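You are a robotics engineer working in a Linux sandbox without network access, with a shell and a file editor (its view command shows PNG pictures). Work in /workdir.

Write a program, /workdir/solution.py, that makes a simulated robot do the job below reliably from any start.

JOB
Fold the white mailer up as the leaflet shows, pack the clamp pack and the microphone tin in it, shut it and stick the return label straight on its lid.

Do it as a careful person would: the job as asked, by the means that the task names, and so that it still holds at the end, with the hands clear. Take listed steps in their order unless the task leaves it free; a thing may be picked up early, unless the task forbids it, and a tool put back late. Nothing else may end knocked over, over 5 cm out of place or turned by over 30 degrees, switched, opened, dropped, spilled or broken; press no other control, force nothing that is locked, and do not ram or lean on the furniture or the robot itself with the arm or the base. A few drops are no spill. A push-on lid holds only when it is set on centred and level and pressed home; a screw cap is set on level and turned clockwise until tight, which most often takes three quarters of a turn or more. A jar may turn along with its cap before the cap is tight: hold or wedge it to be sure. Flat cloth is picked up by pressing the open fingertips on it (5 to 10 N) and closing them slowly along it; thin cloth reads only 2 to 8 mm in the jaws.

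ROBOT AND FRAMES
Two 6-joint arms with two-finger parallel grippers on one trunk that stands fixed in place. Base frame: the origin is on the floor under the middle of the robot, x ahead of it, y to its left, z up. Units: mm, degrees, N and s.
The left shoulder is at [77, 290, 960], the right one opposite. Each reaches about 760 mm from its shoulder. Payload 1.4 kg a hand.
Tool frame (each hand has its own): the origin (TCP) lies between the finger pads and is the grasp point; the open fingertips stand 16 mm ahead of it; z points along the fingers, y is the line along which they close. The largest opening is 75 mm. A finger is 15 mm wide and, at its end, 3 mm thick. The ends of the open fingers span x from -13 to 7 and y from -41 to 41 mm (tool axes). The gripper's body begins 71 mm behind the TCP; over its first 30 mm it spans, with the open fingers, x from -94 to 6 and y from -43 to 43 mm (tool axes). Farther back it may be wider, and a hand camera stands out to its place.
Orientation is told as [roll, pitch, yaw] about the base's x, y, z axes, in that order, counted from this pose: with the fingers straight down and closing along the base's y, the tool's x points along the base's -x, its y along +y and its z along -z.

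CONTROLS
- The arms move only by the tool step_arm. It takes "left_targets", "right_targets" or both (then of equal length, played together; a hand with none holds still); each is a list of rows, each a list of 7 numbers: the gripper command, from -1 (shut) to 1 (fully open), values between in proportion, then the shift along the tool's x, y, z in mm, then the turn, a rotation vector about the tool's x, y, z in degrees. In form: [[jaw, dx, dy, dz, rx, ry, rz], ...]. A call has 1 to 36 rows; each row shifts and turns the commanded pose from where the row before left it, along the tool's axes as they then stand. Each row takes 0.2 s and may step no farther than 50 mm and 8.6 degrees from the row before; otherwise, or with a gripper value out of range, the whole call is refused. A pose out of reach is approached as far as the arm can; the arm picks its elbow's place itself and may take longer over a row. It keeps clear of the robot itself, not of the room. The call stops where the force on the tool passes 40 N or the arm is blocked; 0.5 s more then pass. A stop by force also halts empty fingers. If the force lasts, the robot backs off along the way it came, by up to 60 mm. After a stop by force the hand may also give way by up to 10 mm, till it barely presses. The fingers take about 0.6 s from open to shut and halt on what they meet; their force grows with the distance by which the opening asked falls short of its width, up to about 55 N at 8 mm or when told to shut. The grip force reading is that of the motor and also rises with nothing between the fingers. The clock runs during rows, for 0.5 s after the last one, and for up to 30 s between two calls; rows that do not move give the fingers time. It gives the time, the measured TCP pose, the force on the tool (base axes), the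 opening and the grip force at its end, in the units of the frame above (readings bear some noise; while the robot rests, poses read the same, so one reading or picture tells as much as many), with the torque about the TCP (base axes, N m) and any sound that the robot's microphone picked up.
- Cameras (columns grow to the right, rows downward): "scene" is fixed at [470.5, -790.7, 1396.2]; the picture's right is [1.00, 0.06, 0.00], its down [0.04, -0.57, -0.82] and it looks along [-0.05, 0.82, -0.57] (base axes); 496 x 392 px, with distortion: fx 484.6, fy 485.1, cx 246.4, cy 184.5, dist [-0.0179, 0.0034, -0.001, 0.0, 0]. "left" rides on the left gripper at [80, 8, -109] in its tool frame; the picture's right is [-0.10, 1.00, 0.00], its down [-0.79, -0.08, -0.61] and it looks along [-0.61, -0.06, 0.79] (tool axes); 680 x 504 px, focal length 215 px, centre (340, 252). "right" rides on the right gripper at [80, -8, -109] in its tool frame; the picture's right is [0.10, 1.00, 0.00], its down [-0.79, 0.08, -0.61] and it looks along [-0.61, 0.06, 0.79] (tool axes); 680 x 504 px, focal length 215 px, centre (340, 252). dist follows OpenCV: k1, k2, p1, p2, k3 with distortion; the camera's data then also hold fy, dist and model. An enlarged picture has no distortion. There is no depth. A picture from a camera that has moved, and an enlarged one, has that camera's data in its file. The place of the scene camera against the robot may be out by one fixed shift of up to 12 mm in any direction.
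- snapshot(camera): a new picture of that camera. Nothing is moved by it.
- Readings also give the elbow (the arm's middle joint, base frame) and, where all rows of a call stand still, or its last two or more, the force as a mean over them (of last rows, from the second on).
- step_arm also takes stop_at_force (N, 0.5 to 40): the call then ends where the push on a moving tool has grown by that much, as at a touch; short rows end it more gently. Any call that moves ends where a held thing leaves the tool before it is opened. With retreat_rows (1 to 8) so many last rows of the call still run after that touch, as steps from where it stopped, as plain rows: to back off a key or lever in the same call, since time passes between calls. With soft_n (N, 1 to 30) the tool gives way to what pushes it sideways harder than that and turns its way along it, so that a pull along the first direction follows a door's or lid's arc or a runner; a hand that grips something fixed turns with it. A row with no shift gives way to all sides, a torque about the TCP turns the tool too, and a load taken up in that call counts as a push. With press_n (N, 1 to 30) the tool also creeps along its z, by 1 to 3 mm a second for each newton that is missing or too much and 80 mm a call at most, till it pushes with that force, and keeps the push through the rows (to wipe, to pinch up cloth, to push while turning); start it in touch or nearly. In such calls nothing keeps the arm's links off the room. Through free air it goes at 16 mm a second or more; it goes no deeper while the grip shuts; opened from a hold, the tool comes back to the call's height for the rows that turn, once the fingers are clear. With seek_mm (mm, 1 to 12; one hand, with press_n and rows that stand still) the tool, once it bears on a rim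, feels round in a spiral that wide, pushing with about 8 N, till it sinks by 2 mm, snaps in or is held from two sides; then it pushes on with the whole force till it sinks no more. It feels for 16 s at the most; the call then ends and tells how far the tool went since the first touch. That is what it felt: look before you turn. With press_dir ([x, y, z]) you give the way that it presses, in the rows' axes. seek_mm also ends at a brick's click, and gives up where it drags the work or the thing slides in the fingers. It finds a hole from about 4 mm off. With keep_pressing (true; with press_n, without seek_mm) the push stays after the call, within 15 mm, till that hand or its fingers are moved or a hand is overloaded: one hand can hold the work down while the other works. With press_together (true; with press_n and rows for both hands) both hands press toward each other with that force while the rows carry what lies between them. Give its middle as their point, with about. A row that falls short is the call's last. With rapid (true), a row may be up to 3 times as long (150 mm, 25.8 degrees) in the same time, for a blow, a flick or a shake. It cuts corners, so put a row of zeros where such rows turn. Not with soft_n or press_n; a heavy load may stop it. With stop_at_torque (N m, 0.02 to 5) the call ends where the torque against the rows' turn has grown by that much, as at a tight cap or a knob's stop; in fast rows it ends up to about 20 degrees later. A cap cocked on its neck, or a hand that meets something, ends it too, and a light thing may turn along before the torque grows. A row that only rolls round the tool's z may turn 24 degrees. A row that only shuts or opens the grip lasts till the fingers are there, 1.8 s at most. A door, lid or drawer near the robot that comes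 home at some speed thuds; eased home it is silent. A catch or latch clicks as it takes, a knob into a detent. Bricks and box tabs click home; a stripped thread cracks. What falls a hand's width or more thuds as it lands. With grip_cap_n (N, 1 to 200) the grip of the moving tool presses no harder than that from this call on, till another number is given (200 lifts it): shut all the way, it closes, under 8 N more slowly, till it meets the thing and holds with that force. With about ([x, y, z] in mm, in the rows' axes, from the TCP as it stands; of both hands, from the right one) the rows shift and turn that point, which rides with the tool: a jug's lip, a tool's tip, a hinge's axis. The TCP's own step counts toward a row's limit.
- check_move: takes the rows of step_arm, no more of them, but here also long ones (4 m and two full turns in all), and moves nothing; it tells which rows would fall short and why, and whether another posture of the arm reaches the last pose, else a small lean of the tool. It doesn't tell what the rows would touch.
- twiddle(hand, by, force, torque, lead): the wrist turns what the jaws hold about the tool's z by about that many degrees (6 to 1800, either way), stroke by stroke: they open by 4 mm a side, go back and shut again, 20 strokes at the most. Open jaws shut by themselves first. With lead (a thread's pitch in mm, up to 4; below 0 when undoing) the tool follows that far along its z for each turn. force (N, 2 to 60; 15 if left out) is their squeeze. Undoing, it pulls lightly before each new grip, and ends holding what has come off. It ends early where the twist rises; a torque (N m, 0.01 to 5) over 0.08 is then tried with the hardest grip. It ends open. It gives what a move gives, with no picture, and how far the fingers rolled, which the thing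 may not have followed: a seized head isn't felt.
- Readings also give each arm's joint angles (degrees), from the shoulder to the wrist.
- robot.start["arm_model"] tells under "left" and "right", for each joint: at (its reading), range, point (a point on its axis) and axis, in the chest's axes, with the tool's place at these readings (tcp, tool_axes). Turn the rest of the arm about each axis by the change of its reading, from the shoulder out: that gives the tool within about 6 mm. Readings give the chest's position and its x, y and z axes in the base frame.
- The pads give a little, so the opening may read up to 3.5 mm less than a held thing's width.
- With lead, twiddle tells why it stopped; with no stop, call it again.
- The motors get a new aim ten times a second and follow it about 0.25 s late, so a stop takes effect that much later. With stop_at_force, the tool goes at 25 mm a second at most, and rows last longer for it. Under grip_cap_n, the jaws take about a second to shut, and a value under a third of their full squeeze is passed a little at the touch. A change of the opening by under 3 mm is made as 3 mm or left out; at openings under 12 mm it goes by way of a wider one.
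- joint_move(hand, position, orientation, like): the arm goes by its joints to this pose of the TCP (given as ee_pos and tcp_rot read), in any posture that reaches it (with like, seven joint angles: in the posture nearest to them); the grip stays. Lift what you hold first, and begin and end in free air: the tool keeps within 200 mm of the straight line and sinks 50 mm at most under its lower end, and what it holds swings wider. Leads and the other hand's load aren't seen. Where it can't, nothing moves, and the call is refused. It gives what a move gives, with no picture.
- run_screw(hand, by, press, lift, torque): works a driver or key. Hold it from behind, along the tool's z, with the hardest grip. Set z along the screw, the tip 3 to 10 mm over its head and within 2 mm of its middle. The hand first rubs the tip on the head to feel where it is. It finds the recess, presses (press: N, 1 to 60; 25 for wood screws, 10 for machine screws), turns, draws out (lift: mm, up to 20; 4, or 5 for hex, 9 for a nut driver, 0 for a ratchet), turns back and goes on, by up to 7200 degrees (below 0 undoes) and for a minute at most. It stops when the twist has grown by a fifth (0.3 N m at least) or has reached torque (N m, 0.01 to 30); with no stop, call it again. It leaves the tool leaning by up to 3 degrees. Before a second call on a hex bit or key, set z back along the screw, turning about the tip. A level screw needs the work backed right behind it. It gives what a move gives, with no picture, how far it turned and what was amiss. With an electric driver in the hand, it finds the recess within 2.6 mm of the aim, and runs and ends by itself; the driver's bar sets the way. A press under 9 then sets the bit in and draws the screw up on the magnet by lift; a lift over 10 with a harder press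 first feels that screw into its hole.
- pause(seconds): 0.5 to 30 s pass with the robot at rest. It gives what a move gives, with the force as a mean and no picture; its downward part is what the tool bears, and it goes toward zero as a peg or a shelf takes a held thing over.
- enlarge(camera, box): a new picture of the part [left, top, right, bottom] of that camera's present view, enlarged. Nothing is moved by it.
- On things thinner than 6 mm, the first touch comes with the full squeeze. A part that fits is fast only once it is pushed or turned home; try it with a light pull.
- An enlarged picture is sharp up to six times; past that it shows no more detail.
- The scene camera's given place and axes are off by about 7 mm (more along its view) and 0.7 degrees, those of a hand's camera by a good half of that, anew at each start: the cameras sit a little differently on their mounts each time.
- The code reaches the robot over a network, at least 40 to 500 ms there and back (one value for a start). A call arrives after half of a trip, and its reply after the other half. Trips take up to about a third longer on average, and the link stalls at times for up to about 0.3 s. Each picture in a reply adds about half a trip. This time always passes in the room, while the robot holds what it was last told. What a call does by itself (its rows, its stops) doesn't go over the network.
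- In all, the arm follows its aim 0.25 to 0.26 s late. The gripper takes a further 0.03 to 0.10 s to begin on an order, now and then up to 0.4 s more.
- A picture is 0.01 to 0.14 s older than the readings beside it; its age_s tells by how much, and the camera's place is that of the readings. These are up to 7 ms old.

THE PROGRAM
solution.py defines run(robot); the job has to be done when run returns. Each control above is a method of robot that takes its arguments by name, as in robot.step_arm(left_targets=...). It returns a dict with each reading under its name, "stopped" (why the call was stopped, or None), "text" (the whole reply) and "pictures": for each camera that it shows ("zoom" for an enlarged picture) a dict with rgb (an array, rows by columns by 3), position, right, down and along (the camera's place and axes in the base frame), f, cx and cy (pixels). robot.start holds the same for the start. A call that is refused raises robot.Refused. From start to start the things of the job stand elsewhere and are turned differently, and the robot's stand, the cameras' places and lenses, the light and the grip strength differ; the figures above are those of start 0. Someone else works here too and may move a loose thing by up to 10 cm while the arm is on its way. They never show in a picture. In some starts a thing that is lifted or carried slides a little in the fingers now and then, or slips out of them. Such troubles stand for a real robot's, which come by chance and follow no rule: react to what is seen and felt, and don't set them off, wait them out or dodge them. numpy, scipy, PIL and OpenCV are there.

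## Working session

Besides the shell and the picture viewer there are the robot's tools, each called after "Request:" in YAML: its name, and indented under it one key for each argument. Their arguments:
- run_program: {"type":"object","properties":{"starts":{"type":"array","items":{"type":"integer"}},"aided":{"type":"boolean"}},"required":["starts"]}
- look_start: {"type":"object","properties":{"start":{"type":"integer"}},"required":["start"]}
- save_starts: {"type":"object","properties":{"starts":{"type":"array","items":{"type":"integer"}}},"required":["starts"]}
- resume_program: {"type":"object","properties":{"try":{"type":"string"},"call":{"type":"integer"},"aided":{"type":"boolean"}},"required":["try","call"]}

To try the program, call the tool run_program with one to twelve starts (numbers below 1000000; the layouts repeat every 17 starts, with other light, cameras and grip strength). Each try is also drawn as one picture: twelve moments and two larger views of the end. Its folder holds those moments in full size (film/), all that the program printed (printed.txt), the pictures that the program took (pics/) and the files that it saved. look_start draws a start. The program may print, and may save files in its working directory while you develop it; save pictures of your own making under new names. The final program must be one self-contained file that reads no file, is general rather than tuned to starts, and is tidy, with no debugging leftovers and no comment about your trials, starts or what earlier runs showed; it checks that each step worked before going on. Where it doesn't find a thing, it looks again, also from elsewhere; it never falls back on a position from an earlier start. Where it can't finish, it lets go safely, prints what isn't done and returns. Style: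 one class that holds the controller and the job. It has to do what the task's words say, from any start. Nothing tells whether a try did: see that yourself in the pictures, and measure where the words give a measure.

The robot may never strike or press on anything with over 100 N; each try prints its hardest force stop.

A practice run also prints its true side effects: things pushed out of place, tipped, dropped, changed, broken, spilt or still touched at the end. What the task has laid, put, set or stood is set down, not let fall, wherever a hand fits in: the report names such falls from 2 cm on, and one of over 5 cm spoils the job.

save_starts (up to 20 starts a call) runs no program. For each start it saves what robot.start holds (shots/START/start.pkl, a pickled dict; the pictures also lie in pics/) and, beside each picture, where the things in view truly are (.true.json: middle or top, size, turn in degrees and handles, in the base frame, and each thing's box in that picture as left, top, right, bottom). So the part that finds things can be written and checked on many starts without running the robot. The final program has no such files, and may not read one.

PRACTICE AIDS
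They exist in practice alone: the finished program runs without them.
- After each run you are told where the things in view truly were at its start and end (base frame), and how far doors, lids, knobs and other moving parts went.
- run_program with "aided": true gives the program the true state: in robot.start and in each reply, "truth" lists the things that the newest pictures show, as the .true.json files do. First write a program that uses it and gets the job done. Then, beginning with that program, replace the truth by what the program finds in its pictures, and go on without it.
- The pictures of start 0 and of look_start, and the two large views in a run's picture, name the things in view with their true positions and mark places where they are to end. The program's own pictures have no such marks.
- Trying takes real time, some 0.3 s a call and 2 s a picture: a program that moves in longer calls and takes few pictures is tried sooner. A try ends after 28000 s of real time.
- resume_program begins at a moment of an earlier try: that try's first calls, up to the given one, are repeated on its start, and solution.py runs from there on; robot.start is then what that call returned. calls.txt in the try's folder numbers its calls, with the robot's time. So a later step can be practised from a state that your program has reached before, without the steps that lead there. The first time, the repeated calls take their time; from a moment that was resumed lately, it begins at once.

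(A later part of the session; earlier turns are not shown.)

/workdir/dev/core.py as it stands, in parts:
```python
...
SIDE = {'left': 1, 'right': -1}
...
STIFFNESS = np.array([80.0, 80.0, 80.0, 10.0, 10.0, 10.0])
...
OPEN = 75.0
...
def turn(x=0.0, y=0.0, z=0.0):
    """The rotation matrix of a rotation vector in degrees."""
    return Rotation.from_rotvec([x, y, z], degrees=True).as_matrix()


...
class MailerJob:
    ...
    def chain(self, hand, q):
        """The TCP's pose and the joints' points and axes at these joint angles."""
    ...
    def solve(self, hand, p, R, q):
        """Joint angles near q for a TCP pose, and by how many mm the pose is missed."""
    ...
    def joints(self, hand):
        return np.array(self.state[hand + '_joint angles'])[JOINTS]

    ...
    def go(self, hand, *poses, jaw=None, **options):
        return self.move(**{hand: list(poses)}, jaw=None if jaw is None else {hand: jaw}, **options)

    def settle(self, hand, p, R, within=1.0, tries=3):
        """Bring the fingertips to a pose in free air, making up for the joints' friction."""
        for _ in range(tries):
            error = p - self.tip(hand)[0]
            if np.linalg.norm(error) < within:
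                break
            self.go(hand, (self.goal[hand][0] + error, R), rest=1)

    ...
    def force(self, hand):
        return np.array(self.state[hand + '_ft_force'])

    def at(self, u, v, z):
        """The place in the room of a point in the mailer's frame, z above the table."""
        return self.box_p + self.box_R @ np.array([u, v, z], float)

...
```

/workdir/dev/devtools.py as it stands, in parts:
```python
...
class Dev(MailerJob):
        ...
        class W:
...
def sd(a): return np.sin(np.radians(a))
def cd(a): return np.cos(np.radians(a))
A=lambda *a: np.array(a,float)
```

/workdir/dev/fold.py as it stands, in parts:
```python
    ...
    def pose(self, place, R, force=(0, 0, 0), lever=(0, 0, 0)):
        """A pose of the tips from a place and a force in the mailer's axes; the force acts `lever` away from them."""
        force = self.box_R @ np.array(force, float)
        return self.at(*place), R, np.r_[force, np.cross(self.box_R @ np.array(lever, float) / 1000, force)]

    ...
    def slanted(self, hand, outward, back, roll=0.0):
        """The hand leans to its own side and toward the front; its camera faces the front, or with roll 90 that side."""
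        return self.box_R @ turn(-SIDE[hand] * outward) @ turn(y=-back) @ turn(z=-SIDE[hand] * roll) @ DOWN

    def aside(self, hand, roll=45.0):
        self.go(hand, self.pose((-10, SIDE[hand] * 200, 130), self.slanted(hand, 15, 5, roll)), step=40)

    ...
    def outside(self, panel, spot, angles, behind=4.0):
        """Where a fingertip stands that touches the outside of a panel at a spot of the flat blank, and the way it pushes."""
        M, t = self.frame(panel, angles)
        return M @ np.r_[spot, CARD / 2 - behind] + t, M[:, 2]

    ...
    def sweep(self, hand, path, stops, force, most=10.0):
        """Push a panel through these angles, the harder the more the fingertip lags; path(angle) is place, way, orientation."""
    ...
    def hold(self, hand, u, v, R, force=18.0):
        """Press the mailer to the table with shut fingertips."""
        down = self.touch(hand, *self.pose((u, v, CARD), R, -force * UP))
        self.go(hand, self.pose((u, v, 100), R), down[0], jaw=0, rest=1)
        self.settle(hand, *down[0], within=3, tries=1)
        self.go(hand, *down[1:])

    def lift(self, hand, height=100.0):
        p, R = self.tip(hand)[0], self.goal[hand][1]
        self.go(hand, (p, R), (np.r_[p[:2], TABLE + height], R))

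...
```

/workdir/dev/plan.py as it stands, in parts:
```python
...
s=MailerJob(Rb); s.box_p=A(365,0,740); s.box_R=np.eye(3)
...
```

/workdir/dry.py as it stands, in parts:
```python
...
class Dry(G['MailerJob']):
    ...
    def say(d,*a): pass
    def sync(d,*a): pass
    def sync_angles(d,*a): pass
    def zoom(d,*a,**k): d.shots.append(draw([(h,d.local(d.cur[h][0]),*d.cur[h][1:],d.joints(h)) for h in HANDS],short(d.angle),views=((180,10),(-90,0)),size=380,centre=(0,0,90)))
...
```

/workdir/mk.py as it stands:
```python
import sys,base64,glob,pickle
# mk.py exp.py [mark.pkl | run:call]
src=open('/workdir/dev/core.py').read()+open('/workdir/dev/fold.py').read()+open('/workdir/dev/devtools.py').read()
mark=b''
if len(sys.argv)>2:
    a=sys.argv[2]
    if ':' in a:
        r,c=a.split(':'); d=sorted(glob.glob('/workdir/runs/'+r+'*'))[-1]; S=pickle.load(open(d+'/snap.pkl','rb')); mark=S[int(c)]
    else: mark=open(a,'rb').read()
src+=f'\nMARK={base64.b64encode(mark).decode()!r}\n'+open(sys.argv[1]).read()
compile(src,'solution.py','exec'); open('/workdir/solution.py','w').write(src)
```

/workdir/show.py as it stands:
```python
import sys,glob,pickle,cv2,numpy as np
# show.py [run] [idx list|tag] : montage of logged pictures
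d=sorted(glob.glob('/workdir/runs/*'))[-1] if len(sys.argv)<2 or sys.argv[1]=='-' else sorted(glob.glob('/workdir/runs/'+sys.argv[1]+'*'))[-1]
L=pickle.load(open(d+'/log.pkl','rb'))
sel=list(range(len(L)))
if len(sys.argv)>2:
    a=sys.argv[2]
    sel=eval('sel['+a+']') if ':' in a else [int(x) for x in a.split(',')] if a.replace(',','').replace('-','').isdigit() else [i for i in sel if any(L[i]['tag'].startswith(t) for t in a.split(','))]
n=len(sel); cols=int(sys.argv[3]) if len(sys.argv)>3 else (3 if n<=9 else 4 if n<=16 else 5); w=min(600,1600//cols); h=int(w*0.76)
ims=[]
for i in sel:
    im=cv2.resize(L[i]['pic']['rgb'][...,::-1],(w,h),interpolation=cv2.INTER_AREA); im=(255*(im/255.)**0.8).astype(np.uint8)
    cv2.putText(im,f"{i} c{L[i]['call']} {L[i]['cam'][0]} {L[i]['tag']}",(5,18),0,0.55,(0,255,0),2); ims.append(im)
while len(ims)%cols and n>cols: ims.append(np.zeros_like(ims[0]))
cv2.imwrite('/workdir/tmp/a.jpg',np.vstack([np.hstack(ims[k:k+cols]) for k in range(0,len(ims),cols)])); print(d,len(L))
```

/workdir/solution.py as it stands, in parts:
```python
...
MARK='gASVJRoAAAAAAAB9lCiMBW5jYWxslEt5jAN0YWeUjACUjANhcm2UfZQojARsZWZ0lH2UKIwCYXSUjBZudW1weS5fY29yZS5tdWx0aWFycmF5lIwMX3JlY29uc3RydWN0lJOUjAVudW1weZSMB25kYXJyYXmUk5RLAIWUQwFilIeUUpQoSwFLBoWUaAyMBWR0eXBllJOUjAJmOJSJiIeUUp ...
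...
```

```bash
cd /workdir
cat > dev/e21.py <<'E'
def roll(s,h,back=15):
    g=SIDE[h]
    def P(w,z,tilt,jaw,fw=0,fz=0):
        R=s.slanted(h,tilt,back); out=A(0,g*cd(tilt),-sd(tilt))
        return s.pose(A(0,g*w,z)+out*jaw/2,R,(0,g*fw,fz))+(jaw,)
    s.go(h,P(222,80,45,0),P(222,16,45,0),rest=1); s.settle(h,*P(220,12,45,0)[:2],within=2)
    s.go(h,P(216,3,45,0,0,-2),P(204,3,45,0,-2,-2),P(192,5,45,0,-2,0),step=8); s.say('in',h)
    s.go(h,P(184,24,45,0,-1,1),P(155,52,45,0,-1,1),step=12); s.say('a',h)
    s.go(h,P(120,76,42,20,-1.5,0.5),P(88,84,38,45,-2,0),step=15); s.say('b',h); s.zoom(s.at(0,g*70,40),110,'b')
    s.go(h,P(60,78,30,60,-2,-1),P(42,64,25,60,-1,-2),step=12); s.say('c',h); s.zoom(s.at(0,g*70,40),110,'c')
    s.go(h,P(42,45,18,58,0,-3),P(44,26,8,52,0,-3),step=8); s.say('d',h); s.zoom(s.at(0,g*70,40),110,'d')
    s.go(h,P(60,20,3,30,0,-2),P(68,18,0,18,0,-2),step=5,rest=2); s.say('e',h)
def experiment(s):
    s.angle={'back':36,'front':66}; s.sync_angles()
    if not MARK: s.hold('right', 15, -26, s.slanted('right', 33, 0, 90), 22)
    s.aside('left',0)
    roll(s,'left')
E
python3 dry.py dev/e21.py 377 19 -11; python3 mk.py dev/e21.py 033:150
```

```text
1 __init__:14 ljoint=13
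2 __init__:14 rjoint=11
calls 13
```

Request:
resume_program:
  try: "033_start0"
  call: 150
  aided: true

```text
start 0: the program ran to its end; ended at 334 s after 12 calls; force stops 0; side effects: ml box is still touched; ml box left side is still touched; ml box left inner is still touched; picture: runs/034_start0/film.png
truly, at the start (base frame, mm): white mailer middle [432.0, -7.0, 741.0], turned -121.0 degrees; clamp pack middle [454.0, 276.0, 752.0], turned -25.0 degrees; white mailer inside top [435.0, -9.0, 743.0], turned -121.0 degrees; microphone tin middle [500.0, 360.0, 752.0], turned -29.0 degrees; return label middle [460.0, -315.0, 815.0], turned -101.0 degrees; white mailer left front ear middle [417.0, 122.0, 741.0], turned to -0.0 degrees (shut 90.0, open 0.0); white mailer front wall middle [364.0, 35.0, 741.0], turned to 0.0 degrees (shut 90.0, open 0.0); white mailer right front ear middle [312.0, -54.0, 741.0], turned to -0.0 degrees (shut 90.0, open 0.0); white mailer right wall top middle [358.0, -130.0, 741.0], turned to -0.0 degrees (shut 90.0, open 0.0); white mailer right inner wall middle [342.0, -156.0, 741.0], turned to -0.0 degrees (shut 90.0, open 0.0); white mailer left outer wall middle [490.0, 89.0, 741.0], turned to -0.0 degrees (shut 90.0, open 0.0); white mailer right outer wall middle [374.0, -103.0, 741.0], turned to -0.0 degrees (shut 90.0, open 0.0); white mailer left wall top middle [506.0, 117.0, 741.0], turned to -0.0 degrees (shut 90.0, open 0.0); white mailer left inner wall middle [522.0, 143.0, 741.0], turned to -0.0 degrees (shut 90.0, open 0.0); white mailer right back ear middle [446.0, -135.0, 741.0], turned to 0.0 degrees (shut 90.0, open 0.0); loan tray middle [477.0, 318.0, 744.0], turned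 -29.0 degrees
truly, at the end (base frame, mm): white mailer middle [377.0, 24.0, 741.0], turned -100.0 degrees; clamp pack middle [445.0, 249.0, 752.0], turned -22.0 degrees; white mailer inside top [381.0, 23.0, 743.0], turned -100.0 degrees; microphone tin middle [487.0, 335.0, 752.0], turned -26.0 degrees; return label middle [460.0, -315.0, 815.0], turned -101.0 degrees; white mailer left wall top middle [388.0, 85.0, 798.0], turned to 37.4 degrees (shut 90.0, open 0.0); white mailer left inner wall middle [383.0, 58.0, 788.0], turned to 59.4 degrees (shut 90.0, open 0.0); white mailer left outer wall middle [390.0, 97.0, 769.0], turned to 108.4 degrees (shut 90.0, open 0.0); white mailer left front ear middle [337.0, 94.0, 772.0], turned to 141.9 degrees (shut 90.0, open 0.0); white mailer right back ear middle [421.0, -70.0, 775.0], turned to 77.5 degrees (shut 90.0, open 0.0); white mailer back wall middle [450.0, 11.0, 759.0], turned to 36.4 degrees (shut 90.0, open 0.0); white mailer left back ear middle [449.0, 83.0, 774.0], turned to 114.4 degrees (shut 90.0, open 0.0); white mailer right outer wall middle [357.0, -87.0, 742.0], turned to 0.5 degrees (shut 90.0, open 0.0); white mailer front wall middle [313.0, 35.0, 766.0], turned to 61.8 degrees (shut 90.0, open 0.0); white mailer right front ear middle [296.0, -66.0, 765.0], turned to 0.7 degrees (shut 90.0, open 0.0); white mailer right wall top middle [352.0, -118.0, 742.0], turned to 1.3 degrees (shut 90.0, open 0.0)
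truly, parts that move: white mailer left front ear turns from 90 (shut) to 0 (open) degrees: -0 at the start, -11.4 to 145.5 on the way, 141.9 at the end; white mailer front wall turns from 90 (shut) to 0 (open) degrees: 0 at the start, 0 to 122.1 on the way, 61.8 at the end; white mailer right front ear turns from 90 (shut) to 0 (open) degrees: -0 at the start, -11.4 to 17.5 on the way, 0.7 at the end; white mailer right wall top turns from 90 (shut) to 0 (open) degrees: -0 at the start, -0 to 6.9 on the way, 1.3 at the end; white mailer right inner wall turns from 90 (shut) to 0 (open) degrees: -0 at the start, -0 to 14.8 on the way, 14.8 at the end; white mailer left outer wall turns from 90 (shut) to 0 (open) degrees: -0 at the start, -0 to 108.4 on the way, 108.4 at the end; white mailer right outer wall turns from 90 (shut) to 0 (open) degrees: -0 at the start, -9.1 to 0.5 on the way, 0.5 at the end; white mailer left wall top turns from 90 (shut) to 0 (open) degrees: -0 at the start, -0 to 56.3 on the way, 37.4 at the end
154 in L(0.3,190.5,8.2) d(-0,1,-3) r(2,-0,-0) F(2,4,0) w0 F=66 B=36 LFe=75 RFe=1 RBe=78 Lt=2 Rt=1 Li=18 |box 0,5,1 y1 t0
155 a L(1.0,157.5,50.3) d(-1,-3,2) r(1,0,-0) F(2,3,-2) w0 F=66 B=36 LFe=75 RFe=1 LBe=81 RBe=78 Lo=20 Lt=10 Rt=1 Li=31 |box 0,5,1 y1 t0
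156 b L(-2.3,100.4,71.0) d(2,5,-1) r(2,-0,1) F(3,3,-2) w45 F=66 B=36 LFe=86 RFe=1 LBe=84 RBe=78 Lo=83 Lt=7 Rt=1 Li=24 |box 0,5,1 y1 t0
158 c L(-3.3,68.9,54.9) d(3,0,-4) r(1,-0,0) F(-6,2,3) w60 F=64 B=36 LFe=141 RFe=1 LBe=110 RBe=78 Lo=106 Lt=24 Rt=1 Li=37 |box 0,5,1 y1 t0
160 d L(1.1,57.8,41.8) d(-1,12,-19) r(4,1,1) F(-5,2,11) w52 F=64 B=36 LFe=143 RFe=1 LBe=113 RBe=78 Lo=108 Lt=56 Rt=1 Li=37 |box 0,5,1 y1 t0
162 e L(4.2,58.8,51.9) d(-4,18,-34) r(5,1,1) F(-7,3,19) w22 F=62 B=36 LFe=142 RFe=1 LBe=114 RBe=78 Lo=108 Lt=37 Rt=1 Li=59 |box 0,5,1 y1 t0
```

```bash
cd /workdir; python3 show.py - : 3
```

```text
/workdir/runs/034_start0 3
```

View /workdir/tmp/a.jpg

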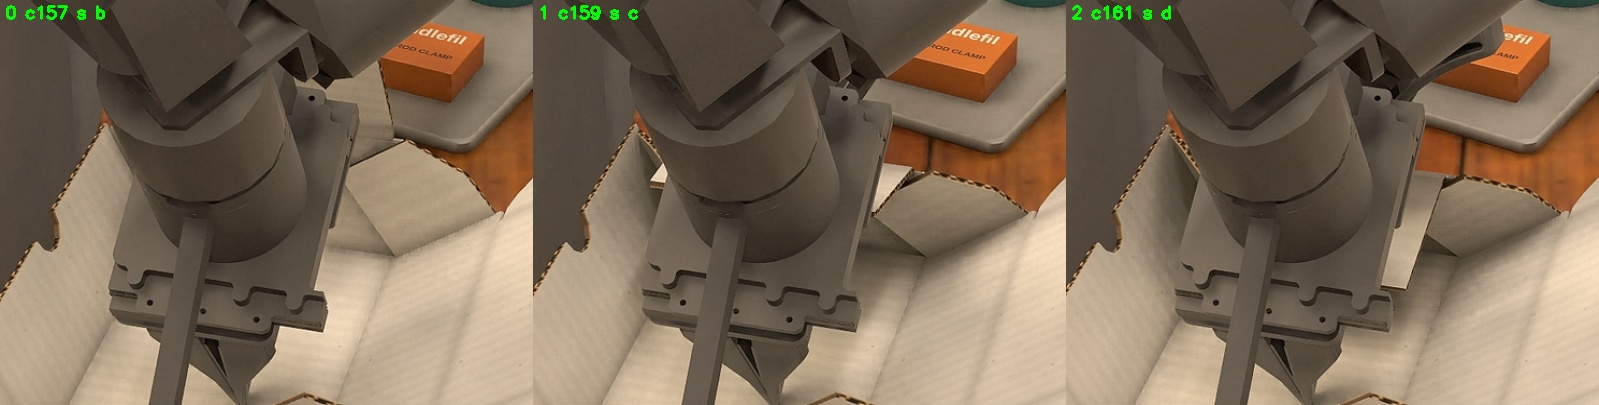

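```bash
cd /workdir
cat >> dev/fold.py <<'E'

    def nudge_front(self, hand):
        """Push the front wall upright again."""
        R = self.slanted(hand, 35, 8, 85)

        def wall(angle, behind=4.0):
            return *self.outside('front', (-94, SIDE[hand] * 45), {'front': angle}, behind), R

        p = wall(self.angle['front'], 16)[0]
        self.go(hand, self.pose(p + [-5, 20, 70], R), self.pose(p, R), jaw=0)
        self.sweep(hand, wall, [self.angle['front'], 93], 3, 5)
        p = wall(76, 12)[0]
        self.go(hand, self.pose(p, R), self.pose(p + [0, 10, 70], R))

    def hold_back(self, hand):
        """Take the back wall by its ear, swing it upright and press the mailer down with it."""
        panel, start = hand + ' back ear', self.angle['back']

        def ear(angle, force=(0, 0, 0), rise=0.0):
            place = self.outside(panel, (70, SIDE[hand] * 111), {'back': angle, panel: 87}, 0)[0]
            R = self.slanted(hand, 0, max(angle - 55, -8))
            return self.pose(place - rise * self.box_R.T @ R[:, 2], R, force)

        self.go(hand, ear(start, rise=70), ear(start, rise=34), jaw=30, rest=1)
        self.settle(hand, *ear(start, rise=34)[:2], within=2)
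        self.go(hand, ear(start), step=15, rest=1)
        self.go(hand, jaw=0, rest=2)
        self.say('gripped', hand)
        self.go(hand, *[ear(a, (-1, 0, -np.interp(a, [start, 93], [3, 8]))) for a in np.linspace(start, 93, 7)[1:]],
                ear(93, (0, 0, -18)), rest=1)
        self.say('upright', hand)
E
cat > dev/e22.py <<'E'
def roll(s,h):
    g=SIDE[h]
    def P(w,z,tilt,jaw,fw=0,fz=0,back=36):
        R=s.slanted(h,tilt,back); out=A(0,g*cd(tilt),-sd(tilt))
        return s.pose(A(4,g*w,z)+out*jaw/2,R,(0,g*fw,fz))+(jaw,)
    def Q(o,r,tilt,jaw=None,push=2.5,inward=0):
        p,way=s.outside(h+' inner',(0,g*188),{h+' outer':o,h+' top':r/2,h+' inner':r/2},3 if r<170 else 1.5)
        if jaw is None: jaw=(85-g*p[1])/cd(tilt)
        return P(g*p[1],p[2],tilt,jaw,g*way[1]*push-inward,way[2]*push)
    s.go(h,P(214,80,45,0),P(214,16,45,0),rest=1); s.settle(h,*P(214,12,45,0)[:2],within=2)
    s.go(h,P(210,3,45,0,0,-2),P(200,3,45,0,-2,-2),P(190,5,45,0,-2,0),step=8); s.say('in',h)
    s.go(h,*[Q(o,30,45,0,1.3) for o in (10,30,50,70)],Q(88,32,42,10,1.5),step=15); s.say('a',h)
    s.go(h,Q(90,50,38,30,2.5),Q(90,70,32,50,3),Q(90,90,26,56,3),step=12,rest=1); s.say('b',h); s.zoom(s.at(0,g*70,40),110,'b')
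    s.go(h,Q(90,105,22,None,3),Q(90,120,18,None,3),step=8,rest=1); s.say('c',h)
    s.go(h,Q(90,135,14,None,2,2),Q(90,150,10,None,1,3),step=8,rest=1); s.say('d',h); s.zoom(s.at(0,g*70,40),110,'d')
    s.go(h,Q(90,160,6,None,0,3),Q(90,170,3,None,0,3),step=5,rest=2); s.say('e %.0fN'%s.state[h+'_grasp_force'],h)
    s.go(h,Q(90,180,0,8,0,3),step=3,rest=3); s.say('f %.0fN'%s.state[h+'_grasp_force'],h); s.zoom(s.at(0,g*70,40),110,'f')
    s.go(h,P(65,18,0,30),rest=3); s.say('open',h)
    s.go(h,P(60,90,0,40),rest=3); s.say('up',h); s.zoom(s.at(0,g*70,40),110,'up')
def experiment(s):
    s.angle={'back':36,'front':66}; s.sync_angles(); s.sync()
    if not MARK: s.hold('right', 15, -26, s.slanted('right', 33, 0, 90), 22)
    s.aside('left',60); s.nudge_front('left'); s.angle['front']=79; s.say('nudged','left')
    s.aside('left',0); s.lift('right',110); s.sync()
    s.hold_back('right'); s.angle['back']=92; s.sync(); s.zoom(s.at(0,-40,40),130,'held')
    roll(s,'left')
E
python3 dry.py dev/e22.py 377 19 -11; python3 mk.py dev/e22.py 033:150
```

```text
1 __init__:14 ljoint=13
2 __init__:14 rjoint=11
19 roll:697 lbody:flap=5
20 roll:698 lbody:flap=6
21 roll:699 lbody:lid=6
22 roll:700 lbody:lid=7
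23 roll:701 lbody:lid=7
24 roll:702 lbody:lid=7
25 roll:703 lbody:flap=4
calls 25
```

Request:
resume_program:
  try: "033_start0"
  call: 150
  aided: true

```text
start 0: the program ran to its end; ended at 364 s after 27 calls; force stops 0; side effects: ml box right back ear is still touched; ml box left inner is still touched; picture: runs/035_start0/film.png
truly, at the start (base frame, mm): white mailer middle [432.0, -7.0, 741.0], turned -121.0 degrees; clamp pack middle [454.0, 276.0, 752.0], turned -25.0 degrees; white mailer inside top [435.0, -9.0, 743.0], turned -121.0 degrees; microphone tin middle [500.0, 360.0, 752.0], turned -29.0 degrees; return label middle [460.0, -315.0, 815.0], turned -101.0 degrees; white mailer left front ear middle [417.0, 122.0, 741.0], turned to -0.0 degrees (shut 90.0, open 0.0); white mailer front wall middle [364.0, 35.0, 741.0], turned to 0.0 degrees (shut 90.0, open 0.0); white mailer right front ear middle [312.0, -54.0, 741.0], turned to -0.0 degrees (shut 90.0, open 0.0); white mailer right wall top middle [358.0, -130.0, 741.0], turned to -0.0 degrees (shut 90.0, open 0.0); white mailer right inner wall middle [342.0, -156.0, 741.0], turned to -0.0 degrees (shut 90.0, open 0.0); white mailer left outer wall middle [490.0, 89.0, 741.0], turned to -0.0 degrees (shut 90.0, open 0.0); white mailer right outer wall middle [374.0, -103.0, 741.0], turned to -0.0 degrees (shut 90.0, open 0.0); white mailer left wall top middle [506.0, 117.0, 741.0], turned to -0.0 degrees (shut 90.0, open 0.0); white mailer left inner wall middle [522.0, 143.0, 741.0], turned to -0.0 degrees (shut 90.0, open 0.0); white mailer right back ear middle [446.0, -135.0, 741.0], turned to 0.0 degrees (shut 90.0, open 0.0); loan tray middle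 [477.0, 318.0, 744.0], turned -29.0 degrees
truly, at the end (base frame, mm): white mailer middle [381.0, 26.0, 742.0], turned -102.0 degrees; clamp pack middle [454.0, 276.0, 752.0], turned -25.0 degrees; white mailer inside top [385.0, 26.0, 743.0], turned -102.0 degrees; microphone tin middle [500.0, 360.0, 752.0], turned -29.0 degrees; return label middle [460.0, -315.0, 815.0], turned -101.0 degrees; white mailer right back ear middle [397.0, -59.0, 771.0], turned to 88.9 degrees (shut 90.0, open 0.0); white mailer left inner wall middle [401.0, 124.0, 812.0], turned to 49.7 degrees (shut 90.0, open 0.0); white mailer right outer wall middle [359.0, -83.0, 742.0], turned to 0.4 degrees (shut 90.0, open 0.0); white mailer left wall top middle [405.0, 143.0, 790.0], turned to 35.7 degrees (shut 90.0, open 0.0); white mailer left front ear middle [362.0, 118.0, 773.0], turned to 75.4 degrees (shut 90.0, open 0.0); white mailer right front ear middle [304.0, -62.0, 768.0], turned to 0.7 degrees (shut 90.0, open 0.0); white mailer right wall top middle [353.0, -115.0, 742.0], turned to 1.2 degrees (shut 90.0, open 0.0); white mailer left lid wing middle [461.0, 105.0, 848.0], turned to 0.0 degrees (shut 90.0, open 0.0); white mailer left outer wall middle [402.0, 126.0, 764.0], turned to 51.2 degrees (shut 90.0, open 0.0); white mailer left back ear middle [430.0, 101.0, 771.0], turned to 81.4 degrees (shut 90.0, open 0.0); white mailer right lid wing middle [422.0, -77.0, 848.0], turned to 5.0 degrees (shut 90.0, open 0.0)
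truly, parts that move: white mailer left front ear turns from 90 (shut) to 0 (open) degrees: -0 at the start, -0 to 96.7 on the way, 75.4 at the end; white mailer front wall turns from 90 (shut) to 0 (open) degrees: 0 at the start, 0 to 92.8 on the way, 79.3 at the end; white mailer right front ear turns from 90 (shut) to 0 (open) degrees: -0 at the start, -0 to 0.7 on the way, 0.7 at the end; white mailer right wall top turns from 90 (shut) to 0 (open) degrees: -0 at the start, -0 to 1.3 on the way, 1.2 at the end; white mailer right inner wall turns from 90 (shut) to 0 (open) degrees: -0 at the start, -0 to 14.8 on the way, 14.8 at the end; white mailer left outer wall turns from 90 (shut) to 0 (open) degrees: -0 at the start, -0 to 92 on the way, 51.2 at the end; white mailer right outer wall turns from 90 (shut) to 0 (open) degrees: -0 at the start, -0 to 0.5 on the way, 0.4 at the end; white mailer left wall top turns from 90 (shut) to 0 (open) degrees: -0 at the start, -0 to 70.6 on the way, 35.7 at the end
153 sweep 93 3.0N lag 0 L(-53.0,41.7,49.0) d(-0,3,-5) r(1,1,0) F(-6,-1,1) w0 F=93 B=36 lid=1 LFe=75 RFe=1 LBe=81 RBe=78 Lt=1 Rt=1 Ri=15 |box 0,5,1 y1 t0
154 nudged L(-77.1,55.8,104.8) d(4,-1,5) r(-0,-1,-0) F(-1,-0,-2) w0 F=79 B=36 lid=1 LFe=75 RFe=1 LBe=81 RBe=78 Rt=1 Ri=15 Rw=5 |box 0,5,1 y1 t0
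160 gripped R(47.9,-82.5,41.6) d(0,1,-4) r(-1,0,-0) F(-2,-1,2) w2 F=79 B=36 RFe=1 LBe=81 RBe=89 Lt=1 Rt=1 Li=14 Ri=15 Rw=5 |box 0,4,2 y0 t0
161 upright R(17.5,-82.9,25.0) d(2,1,-7) r(0,0,1) F(-5,-2,22) w2 F=79 B=83 RFe=1 RBe=90 Lt=1 Rt=1 Li=14 Ri=15 Rw=5 |box 1,4,2 y0 t0
165 in L(1.9,186.3,4.6) d(2,4,0) r(1,-1,1) F(2,3,-3) w0 F=79 B=83 RFe=1 RBe=90 Lt=3 Rt=1 Li=20 Ri=15 Rw=5 |box 0,5,2 y1 t0
166 a L(0.8,68.1,96.4) d(3,1,2) r(0,-1,1) F(2,2,1) w10 B=83 LFe=89 RFe=1 LBe=89 RBe=90 Lo=90 Lt=8 Rt=1 Li=27 Rw=5 |box 0,5,2 y1 t0
167 b L(16.3,53.5,79.8) d(-12,9,-26) r(3,4,1) F(-6,3,13) w55 B=83 LFe=97 RFe=1 LBe=106 RBe=90 Lo=92 Lt=43 Rt=1 Li=20 Rw=5 |box 1,5,1 y1 t0
169 c L(31.6,55.3,73.1) d(-28,7,-36) r(3,7,-0) F(-7,1,14) w47 LFe=96 RFe=1 LBe=95 RBe=90 Lo=91 Lt=59 Rt=1 Li=19 Rw=5 |box 1,5,2 y1 t0
170 d L(39.3,44.1,63.4) d(-35,25,-40) r(5,9,1) F(-1,-1,6) w32 B=83 RFe=1 LBe=89 RBe=88 Lo=89 Lt=71 Rt=1 Li=40 |box 5,7,1 y-1 t0
172 e 0N L(30.4,42.9,47.5) d(-26,34,-29) r(7,7,2) F(-1,0,2) w17 B=83 LFe=88 RFe=1 LBe=89 RBe=88 Lo=87 Lt=66 Rt=1 Li=63 |box 4,7,1 y-1 t0
173 f 0N L(26.9,46.4,42.0) d(-23,33,-24) r(7,6,2) F(-1,0,3) w8 B=83 LFe=88 RFe=1 LBe=89 RBe=88 Lo=87 Lt=64 Rt=1 Li=68 Rw=5 |box 4,7,2 y-1 t0
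175 open L(23.9,50.6,38.9) d(-20,29,-21) r(6,5,2) F(-0,-3,2) w30 B=83 LFe=89 RFe=1 LBe=89 RBe=88 Lo=89 Lt=60 Rt=1 Li=94 Rw=5 |box 4,7,2 y-1 t0
176 up L(-0.5,76.9,84.4) d(5,3,6) r(0,-1,0) F(0,-0,-3) w40 LFe=75 RFe=1 LBe=81 RBe=89 Lo=51 Lt=36 Rt=1 Li=50 Rw=5 |box 2,9,2 y0 t0
```

```bash
cd /workdir; python3 show.py - : 3
```

```text
/workdir/runs/035_start0 5
```

View /workdir/tmp/a.jpg

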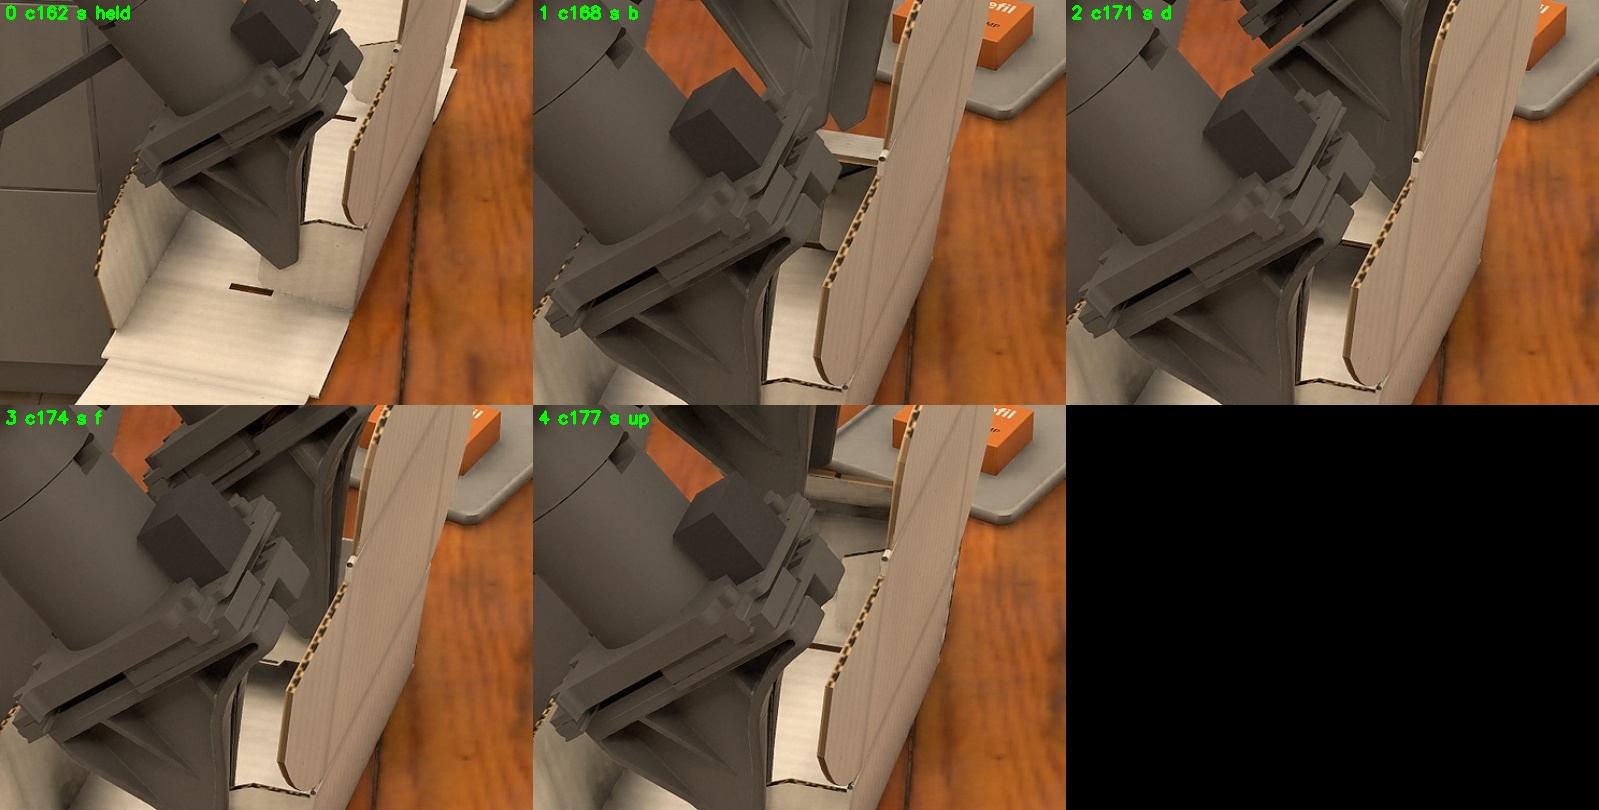

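```bash
cd /workdir; cat > hist.py <<'E'
import sys,glob,pickle,numpy as np
np.set_printoptions(precision=1,suppress=True,linewidth=200)
d=sorted(glob.glob('/workdir/runs/'+(sys.argv[1] if sys.argv[1]!='-' else '')+'*'))[-1]
H,arm=pickle.load(open(d+'/hist.pkl','rb'))
for h in H:
    if str(h['call']) in sys.argv[2:]: print(h['call'],h['state']['text'][:1200],'\n cmd',{k:v[0] for k,v in h['cmd'].items()})
E
python3 hist.py - 167 172
```

```text
167 time: 353.1
left_ee_pos: [399.1, 81.0, 829.2]
left_tcp_rot: [-35.6, -33.9, 7.6]
left_ft_force: [-5.7, 4.0, 12.9]
left_torque: [0.22, -0.01, 0.12]
left_grip_width: 55.2
left_grasp_force: 0.0
left_joint angles: [24.0, 17.8, 0.0, 136.3, -19.7, 75.1, 26.8]
left_elbow: [151.9, 259.1, 1211.0]
right_ee_pos: [370.0, -51.7, 780.0]
right_tcp_rot: [3.0, -38.9, -14.3]
right_ft_force: [-4.8, -1.5, 22.4]
right_torque: [-0.01, -0.55, -0.03]
right_grip_width: 2.2
right_grasp_force: 55.4
right_joint angles: [47.0, 29.5, 0.0, 121.5, 4.9, 121.7, 53.3]
right_elbow: [162.0, -189.9, 1190.0]
left joints allow a turn about the tool's z of: [150.0, -90.0]
chest position: [-0.5, -0.1, 959.9]
chest axes: [[1.0, 0.0, 0.0008], [0.0, 1.0, -0.0001], [-0.0008, 0.0001, 1.0]] 
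 cmd {'left': array([376.8,  99.7, 791.2]), 'right': array([311.5, -89.5, 724.6])}
172 time: 358.2
left_ee_pos: [409.3, 64.2, 797.6]
left_tcp_rot: [-12.4, -41.4, -6.5]
left_ft_force: [-0.5, 0.3, 2.5]
left_mean force: [-1.29, 0.43, 3.31]
left_torque: [-0.09, -0.08, 0.0]
left_grip_width: 16.9
left_grasp_force: 0.0
left_joint angles: [34.5, 24.8, 0.0, 130.1, -17.4, 96.6, 20.8]
left_elbow: [168.1, 226.0, 1200.0]
right_ee_pos: [370.2, -51.7, 780.1]
right_tcp_rot: [3.1, -39.0, -14.6]
right_ft_force: [-5.7, -1.7, 23.3]
right_mean force: [-4.67, -1.36, 23.38]
right_torque: [0.09, -0.62, -0.09]
right_grip_width: 2.2
right_grasp_force: 54.8
right_joint angles: [47.0, 29.5, 0.0, 121.5, 4.8, 121.8, 53.4]
right_elbow: [162.0, -189.9, 1190.0]
left joints allow a turn about the tool's z of: [50.0, -90.0]
chest position: [-0.3, -0.1, 959.9]
chest axes: [[1.0, 0.0, 0.0004], [0.0, 1.0, 0.0], [-0.0004, 0.0, 1.0]] 
 cmd {'left': array([390.7,  82.5, 775.4]), 'right': array([311.5, -89.5, 724.6])}
```

View /workdir/runs/035_start0/film.png

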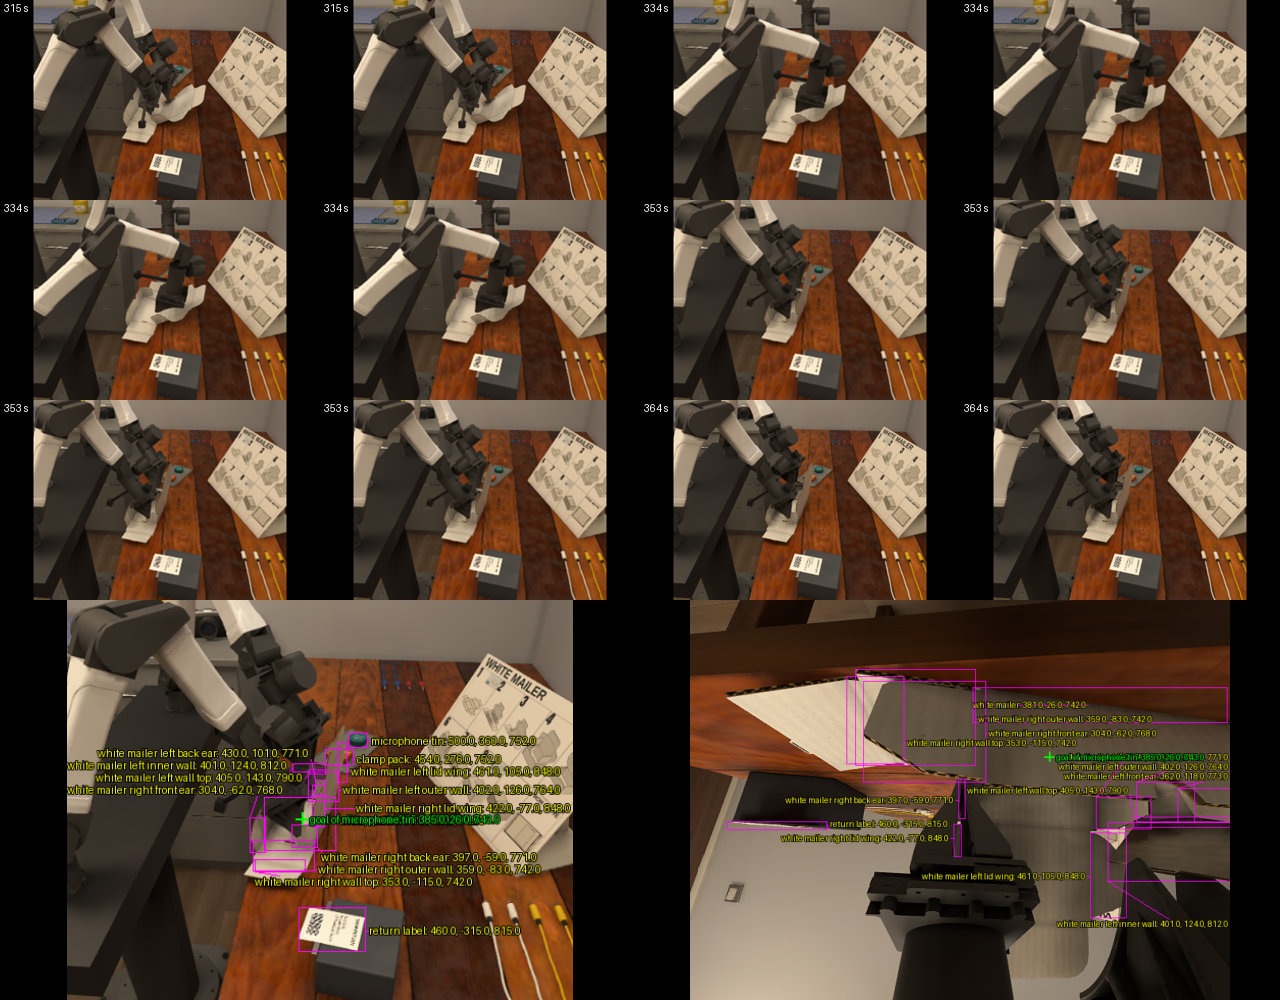

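```bash
cd /workdir; cat > jd.py <<'E'
import sys,glob,pickle
exec(open('/workdir/dev/plan.py').read())
d=sorted(glob.glob('/workdir/runs/'+(sys.argv[1] if sys.argv[1]!='-' else '')+'*'))[-1]
H,s.arm=pickle.load(open(d+'/hist.pkl','rb')); h=sys.argv[2]
for e in H:
    if not int(sys.argv[3])<=e['call']<=int(sys.argv[4]): continue
    s.state=e['state']; q=s.joints(h); qc,m=s.solve(h,*e['cmd'][h],q); p,R,P,ax=s.chain(h,q)
    tau=np.radians(qc-q)*STIFFNESS; J=np.hstack([np.cross(ax,(p-P)/1000),ax]); W=np.linalg.solve(J,tau)
    print(e['call'],'q',q,'dq',qc-q,'pred',-W[:3],(-W[3:]).round(2)*10,'read',s.force(h),np.array(s.state[h+'_torque'])*10)
E
python3 jd.py - left 164 176
```

```text
164 q [-11.5  38.3 129.8 -17.3  41.    5.4] dq [-0.3  0.3  0.6 -0.1 -0.4  0.1] pred [2.8 0.1 1.6] [ 3.5  6.8 -6. ] read [0.5 0.5 0.6] [ 0.2  0.2 -0.4]
165 q [ -7.7  40.  132.2 -23.3  41.6  10.5] dq [ 0.4 -0.5  0.8 -0.4 -0.5  0.4] pred [ 5.5  3.6 -2.9] [ -4.8   9.  -11.9] read [ 2.3  2.9 -2.9] [-0.3  0.2 -0.1]
166 q [ 15.7  16.  138.7 -19.5  59.6  30.9] dq [ 0.2 -0.1  0.2  0.  -0.2  0.3] pred [ 1.8  0.7 -0.4] [-0.3  2.3 -2.7] read [2.6 1.  1.4] [-0.2  0.6 -1. ]
167 q [ 24.   17.8 136.3 -19.7  75.1  26.8] dq [ 0.3  3.4  1.   3.8  3.1 -1.2] pred [-6.8  4.9 14.7] [-0.1 -2.2  1.9] read [-5.7  4.  12.9] [ 2.2 -0.1  1.2]
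169 q [ 27.9  19.6 134.2 -20.4  85.6  24.1] dq [-0.1  4.   1.4  6.3  2.1 -0.8] pred [-8.1  4.5 16. ] [-1.9 -5.3  1.4] read [-6.5  2.3 14. ] [ 2.  -0.6  1.1]
170 q [ 32.   22.8 131.6 -20.6  92.4  22. ] dq [-0.3  2.4  1.4  5.5 -0.8 -0. ] pred [-2.7 -0.1  8.5] [ 2.7 -3.6  2.5] read [-1.1 -0.4  5.9] [ 0.6 -0.9 -0.6]
172 q [ 34.5  24.8 130.1 -17.4  96.6  20.8] dq [-0.3  1.4  0.7  4.3  0.7 -0.5] pred [-2.2  0.4  4.2] [-3.4 -5.1 -0.1] read [-0.5  0.3  2.5] [-0.9 -0.8  0. ]
173 q [ 35.4  25.5 129.6 -16.   99.2  20.2] dq [-0.1  1.2  0.3  4.3  1.  -0.6] pred [-3.4  2.4  3. ] [-8.3 -9.2 -1.8] read [-1.1  0.7  2.7] [-0.9 -0.4  0.3]
175 q [ 35.4  25.6 129.3 -14.3  99.8  19.8] dq [-1.1  1.2  1.1  4.2  3.3 -1.1] pred [-1.3 -3.5  3.5] [-0.7 -0.8  0. ] read [-0.8 -2.9  2.4] [-1.3 -0.2 -0.5]
176 q [ 34.8  15.3 125.8   7.  102.9  19.2] dq [-0.5 -0.7 -0.2 -0.1  0.2 -0.5] pred [ 0.5 -3.  -2.8] [4.2 0.1 2.4] read [ 0.  -0.4 -3. ] [-1.1  0.   0.3]
```

```bash
cd /workdir
python3 - <<'E'
s=open('/workdir/dev/fold.py').read()
s=s.replace("R = self.slanted(hand, 0, max(angle - 55, -8))","R = self.slanted(hand, 0, angle - 53)")
s+='''
    def tip_up(self, hand, angle):
        """Roll the mailer, which this hand holds by a side, about that side's lower edge."""
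        p, R, load = self.goal[hand]
        pivot, M = self.at(0, SIDE[hand] * 83, 0), self.box_R @ turn(-SIDE[hand] * angle) @ self.box_R.T
        self.go(hand, (pivot + M @ (p - pivot), M @ R, load))

    def roll_side(self, hand, holder):
        side = SIDE[hand]

        def fingers(v, z, tilt, jaw, force=(0, 0), finger=1):
            """One fingertip (1: the inner, -1: the outer) stands at v and z."""
            out = turn(-side * tilt) @ [0, side, 0]
            place = np.array([-20, side * v, z]) + finger * out * jaw / 2
            return *self.pose(place, self.slanted(hand, tilt, 22), (0, side * force[0], force[1])), jaw

        def flap(outer, roll, tilt, jaw, force):
            p, way = self.outside(hand + ' inner', (0, side * 188), {hand + ' outer': outer, hand + ' top': roll}, 3)
            return fingers(side * p[1], p[2], tilt, jaw, force * way[1:] * [side, 1])

        def pivot(tilt, jaw, force):
            return fingers(85, 25, tilt, jaw, force, -1)

        self.tip_up(holder, 12)
        self.go(hand, fingers(228, 90, 50, 0), fingers(222, 32, 50, 0), fingers(186, 30, 50, 0), step=20)
        self.say('under', hand, holder)
        self.tip_up(holder, -12)
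        self.say('down', hand, holder)
        self.go(hand, *[flap(a, 12, 50, 0, 1.3) for a in (25, 45, 65)], flap(88, 14, 55, 20, 1.5), step=15)
        self.say('a', hand)
        self.go(hand, flap(90, 30, 58, 60, 2.5), flap(90, 42, 60, OPEN, 3), pivot(60, OPEN, (-4, -2)), pivot(60, OPEN, (-6, -2)), step=10, rest=1)
        self.say('b', hand)
        self.go(hand, pivot(45, 70, (-5, -3)), pivot(30, 58, (-4, -3)), swing=5, rest=1)
        self.say('c', hand)
        self.go(hand, pivot(15, 42, (-4, -3)), pivot(5, 28, (-4, -3)), swing=4, rest=1)
        self.say('d', hand)
        self.go(hand, pivot(2, 18, (-4, -4)), rest=2)
        self.say('e %.0fN' % self.state[hand + '_grasp_force'], hand)
        self.go(hand, pivot(0, 6, (-3, -4)), rest=3)
        self.say('f %.0fN' % self.state[hand + '_grasp_force'], hand)
'''
open('/workdir/dev/fold.py','w').write(s)
E
cat > dev/e23.py <<'E'
def experiment(s):
    s.angle={'back':36,'front':79}; s.sync_angles(); s.sync()
    if not MARK: s.hold('right', 15, -26, s.slanted('right', 33, 0, 90), 22)
    s.aside('left',0); s.lift('right',110); s.sync()
    s.hold_back('right'); s.angle['back']=92; s.sync()
    s.roll_side('left','right'); s.zoom(s.at(0,70,40),110,'f'); s.zoom(s.at(0,78,20),90,'f','right')
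E
python3 dry.py dev/e23.py 377 19 -11; python3 mk.py dev/e23.py 035:154
```

```text
1 __init__:14 ljoint=13
2 __init__:14 rjoint=11
UNREACHABLE right hold_back:590 0
8 hold_back:592 rjoint=11 rbody:Rw=-2
11 roll_side tip_up:603 rbody:Rw=-1
13 roll_side tip_up:603 rbody:Rw=-1
16 roll_side:630 lbody:lid=4
17 roll_side:632 lbody:lid=5
18 roll_side:634 lbody:lid=5
19 roll_side:636 lbody:lid=5
calls 19
```

```bash
cd /workdir; python3 - <<'E'
s=open('/workdir/dev/fold.py').read()
s=s.replace("R = self.slanted(hand, 0, angle - 53)","R = self.slanted(hand, 0, angle - 51 + rise / 5)")
open('/workdir/dev/fold.py','w').write(s)
E
python3 dry.py dev/e23.py 377 19 -11; python3 mk.py dev/e23.py 035:154
```

```text
1 __init__:14 ljoint=13
2 __init__:14 rjoint=11
8 hold_back:592 rbody:Rw=1
11 roll_side tip_up:603 rbody:lid=3
13 roll_side tip_up:603 rbody:Rw=3
16 roll_side:630 lbody:lid=4
17 roll_side:632 lbody:lid=5
18 roll_side:634 lbody:lid=5
19 roll_side:636 lbody:lid=5
calls 19
```

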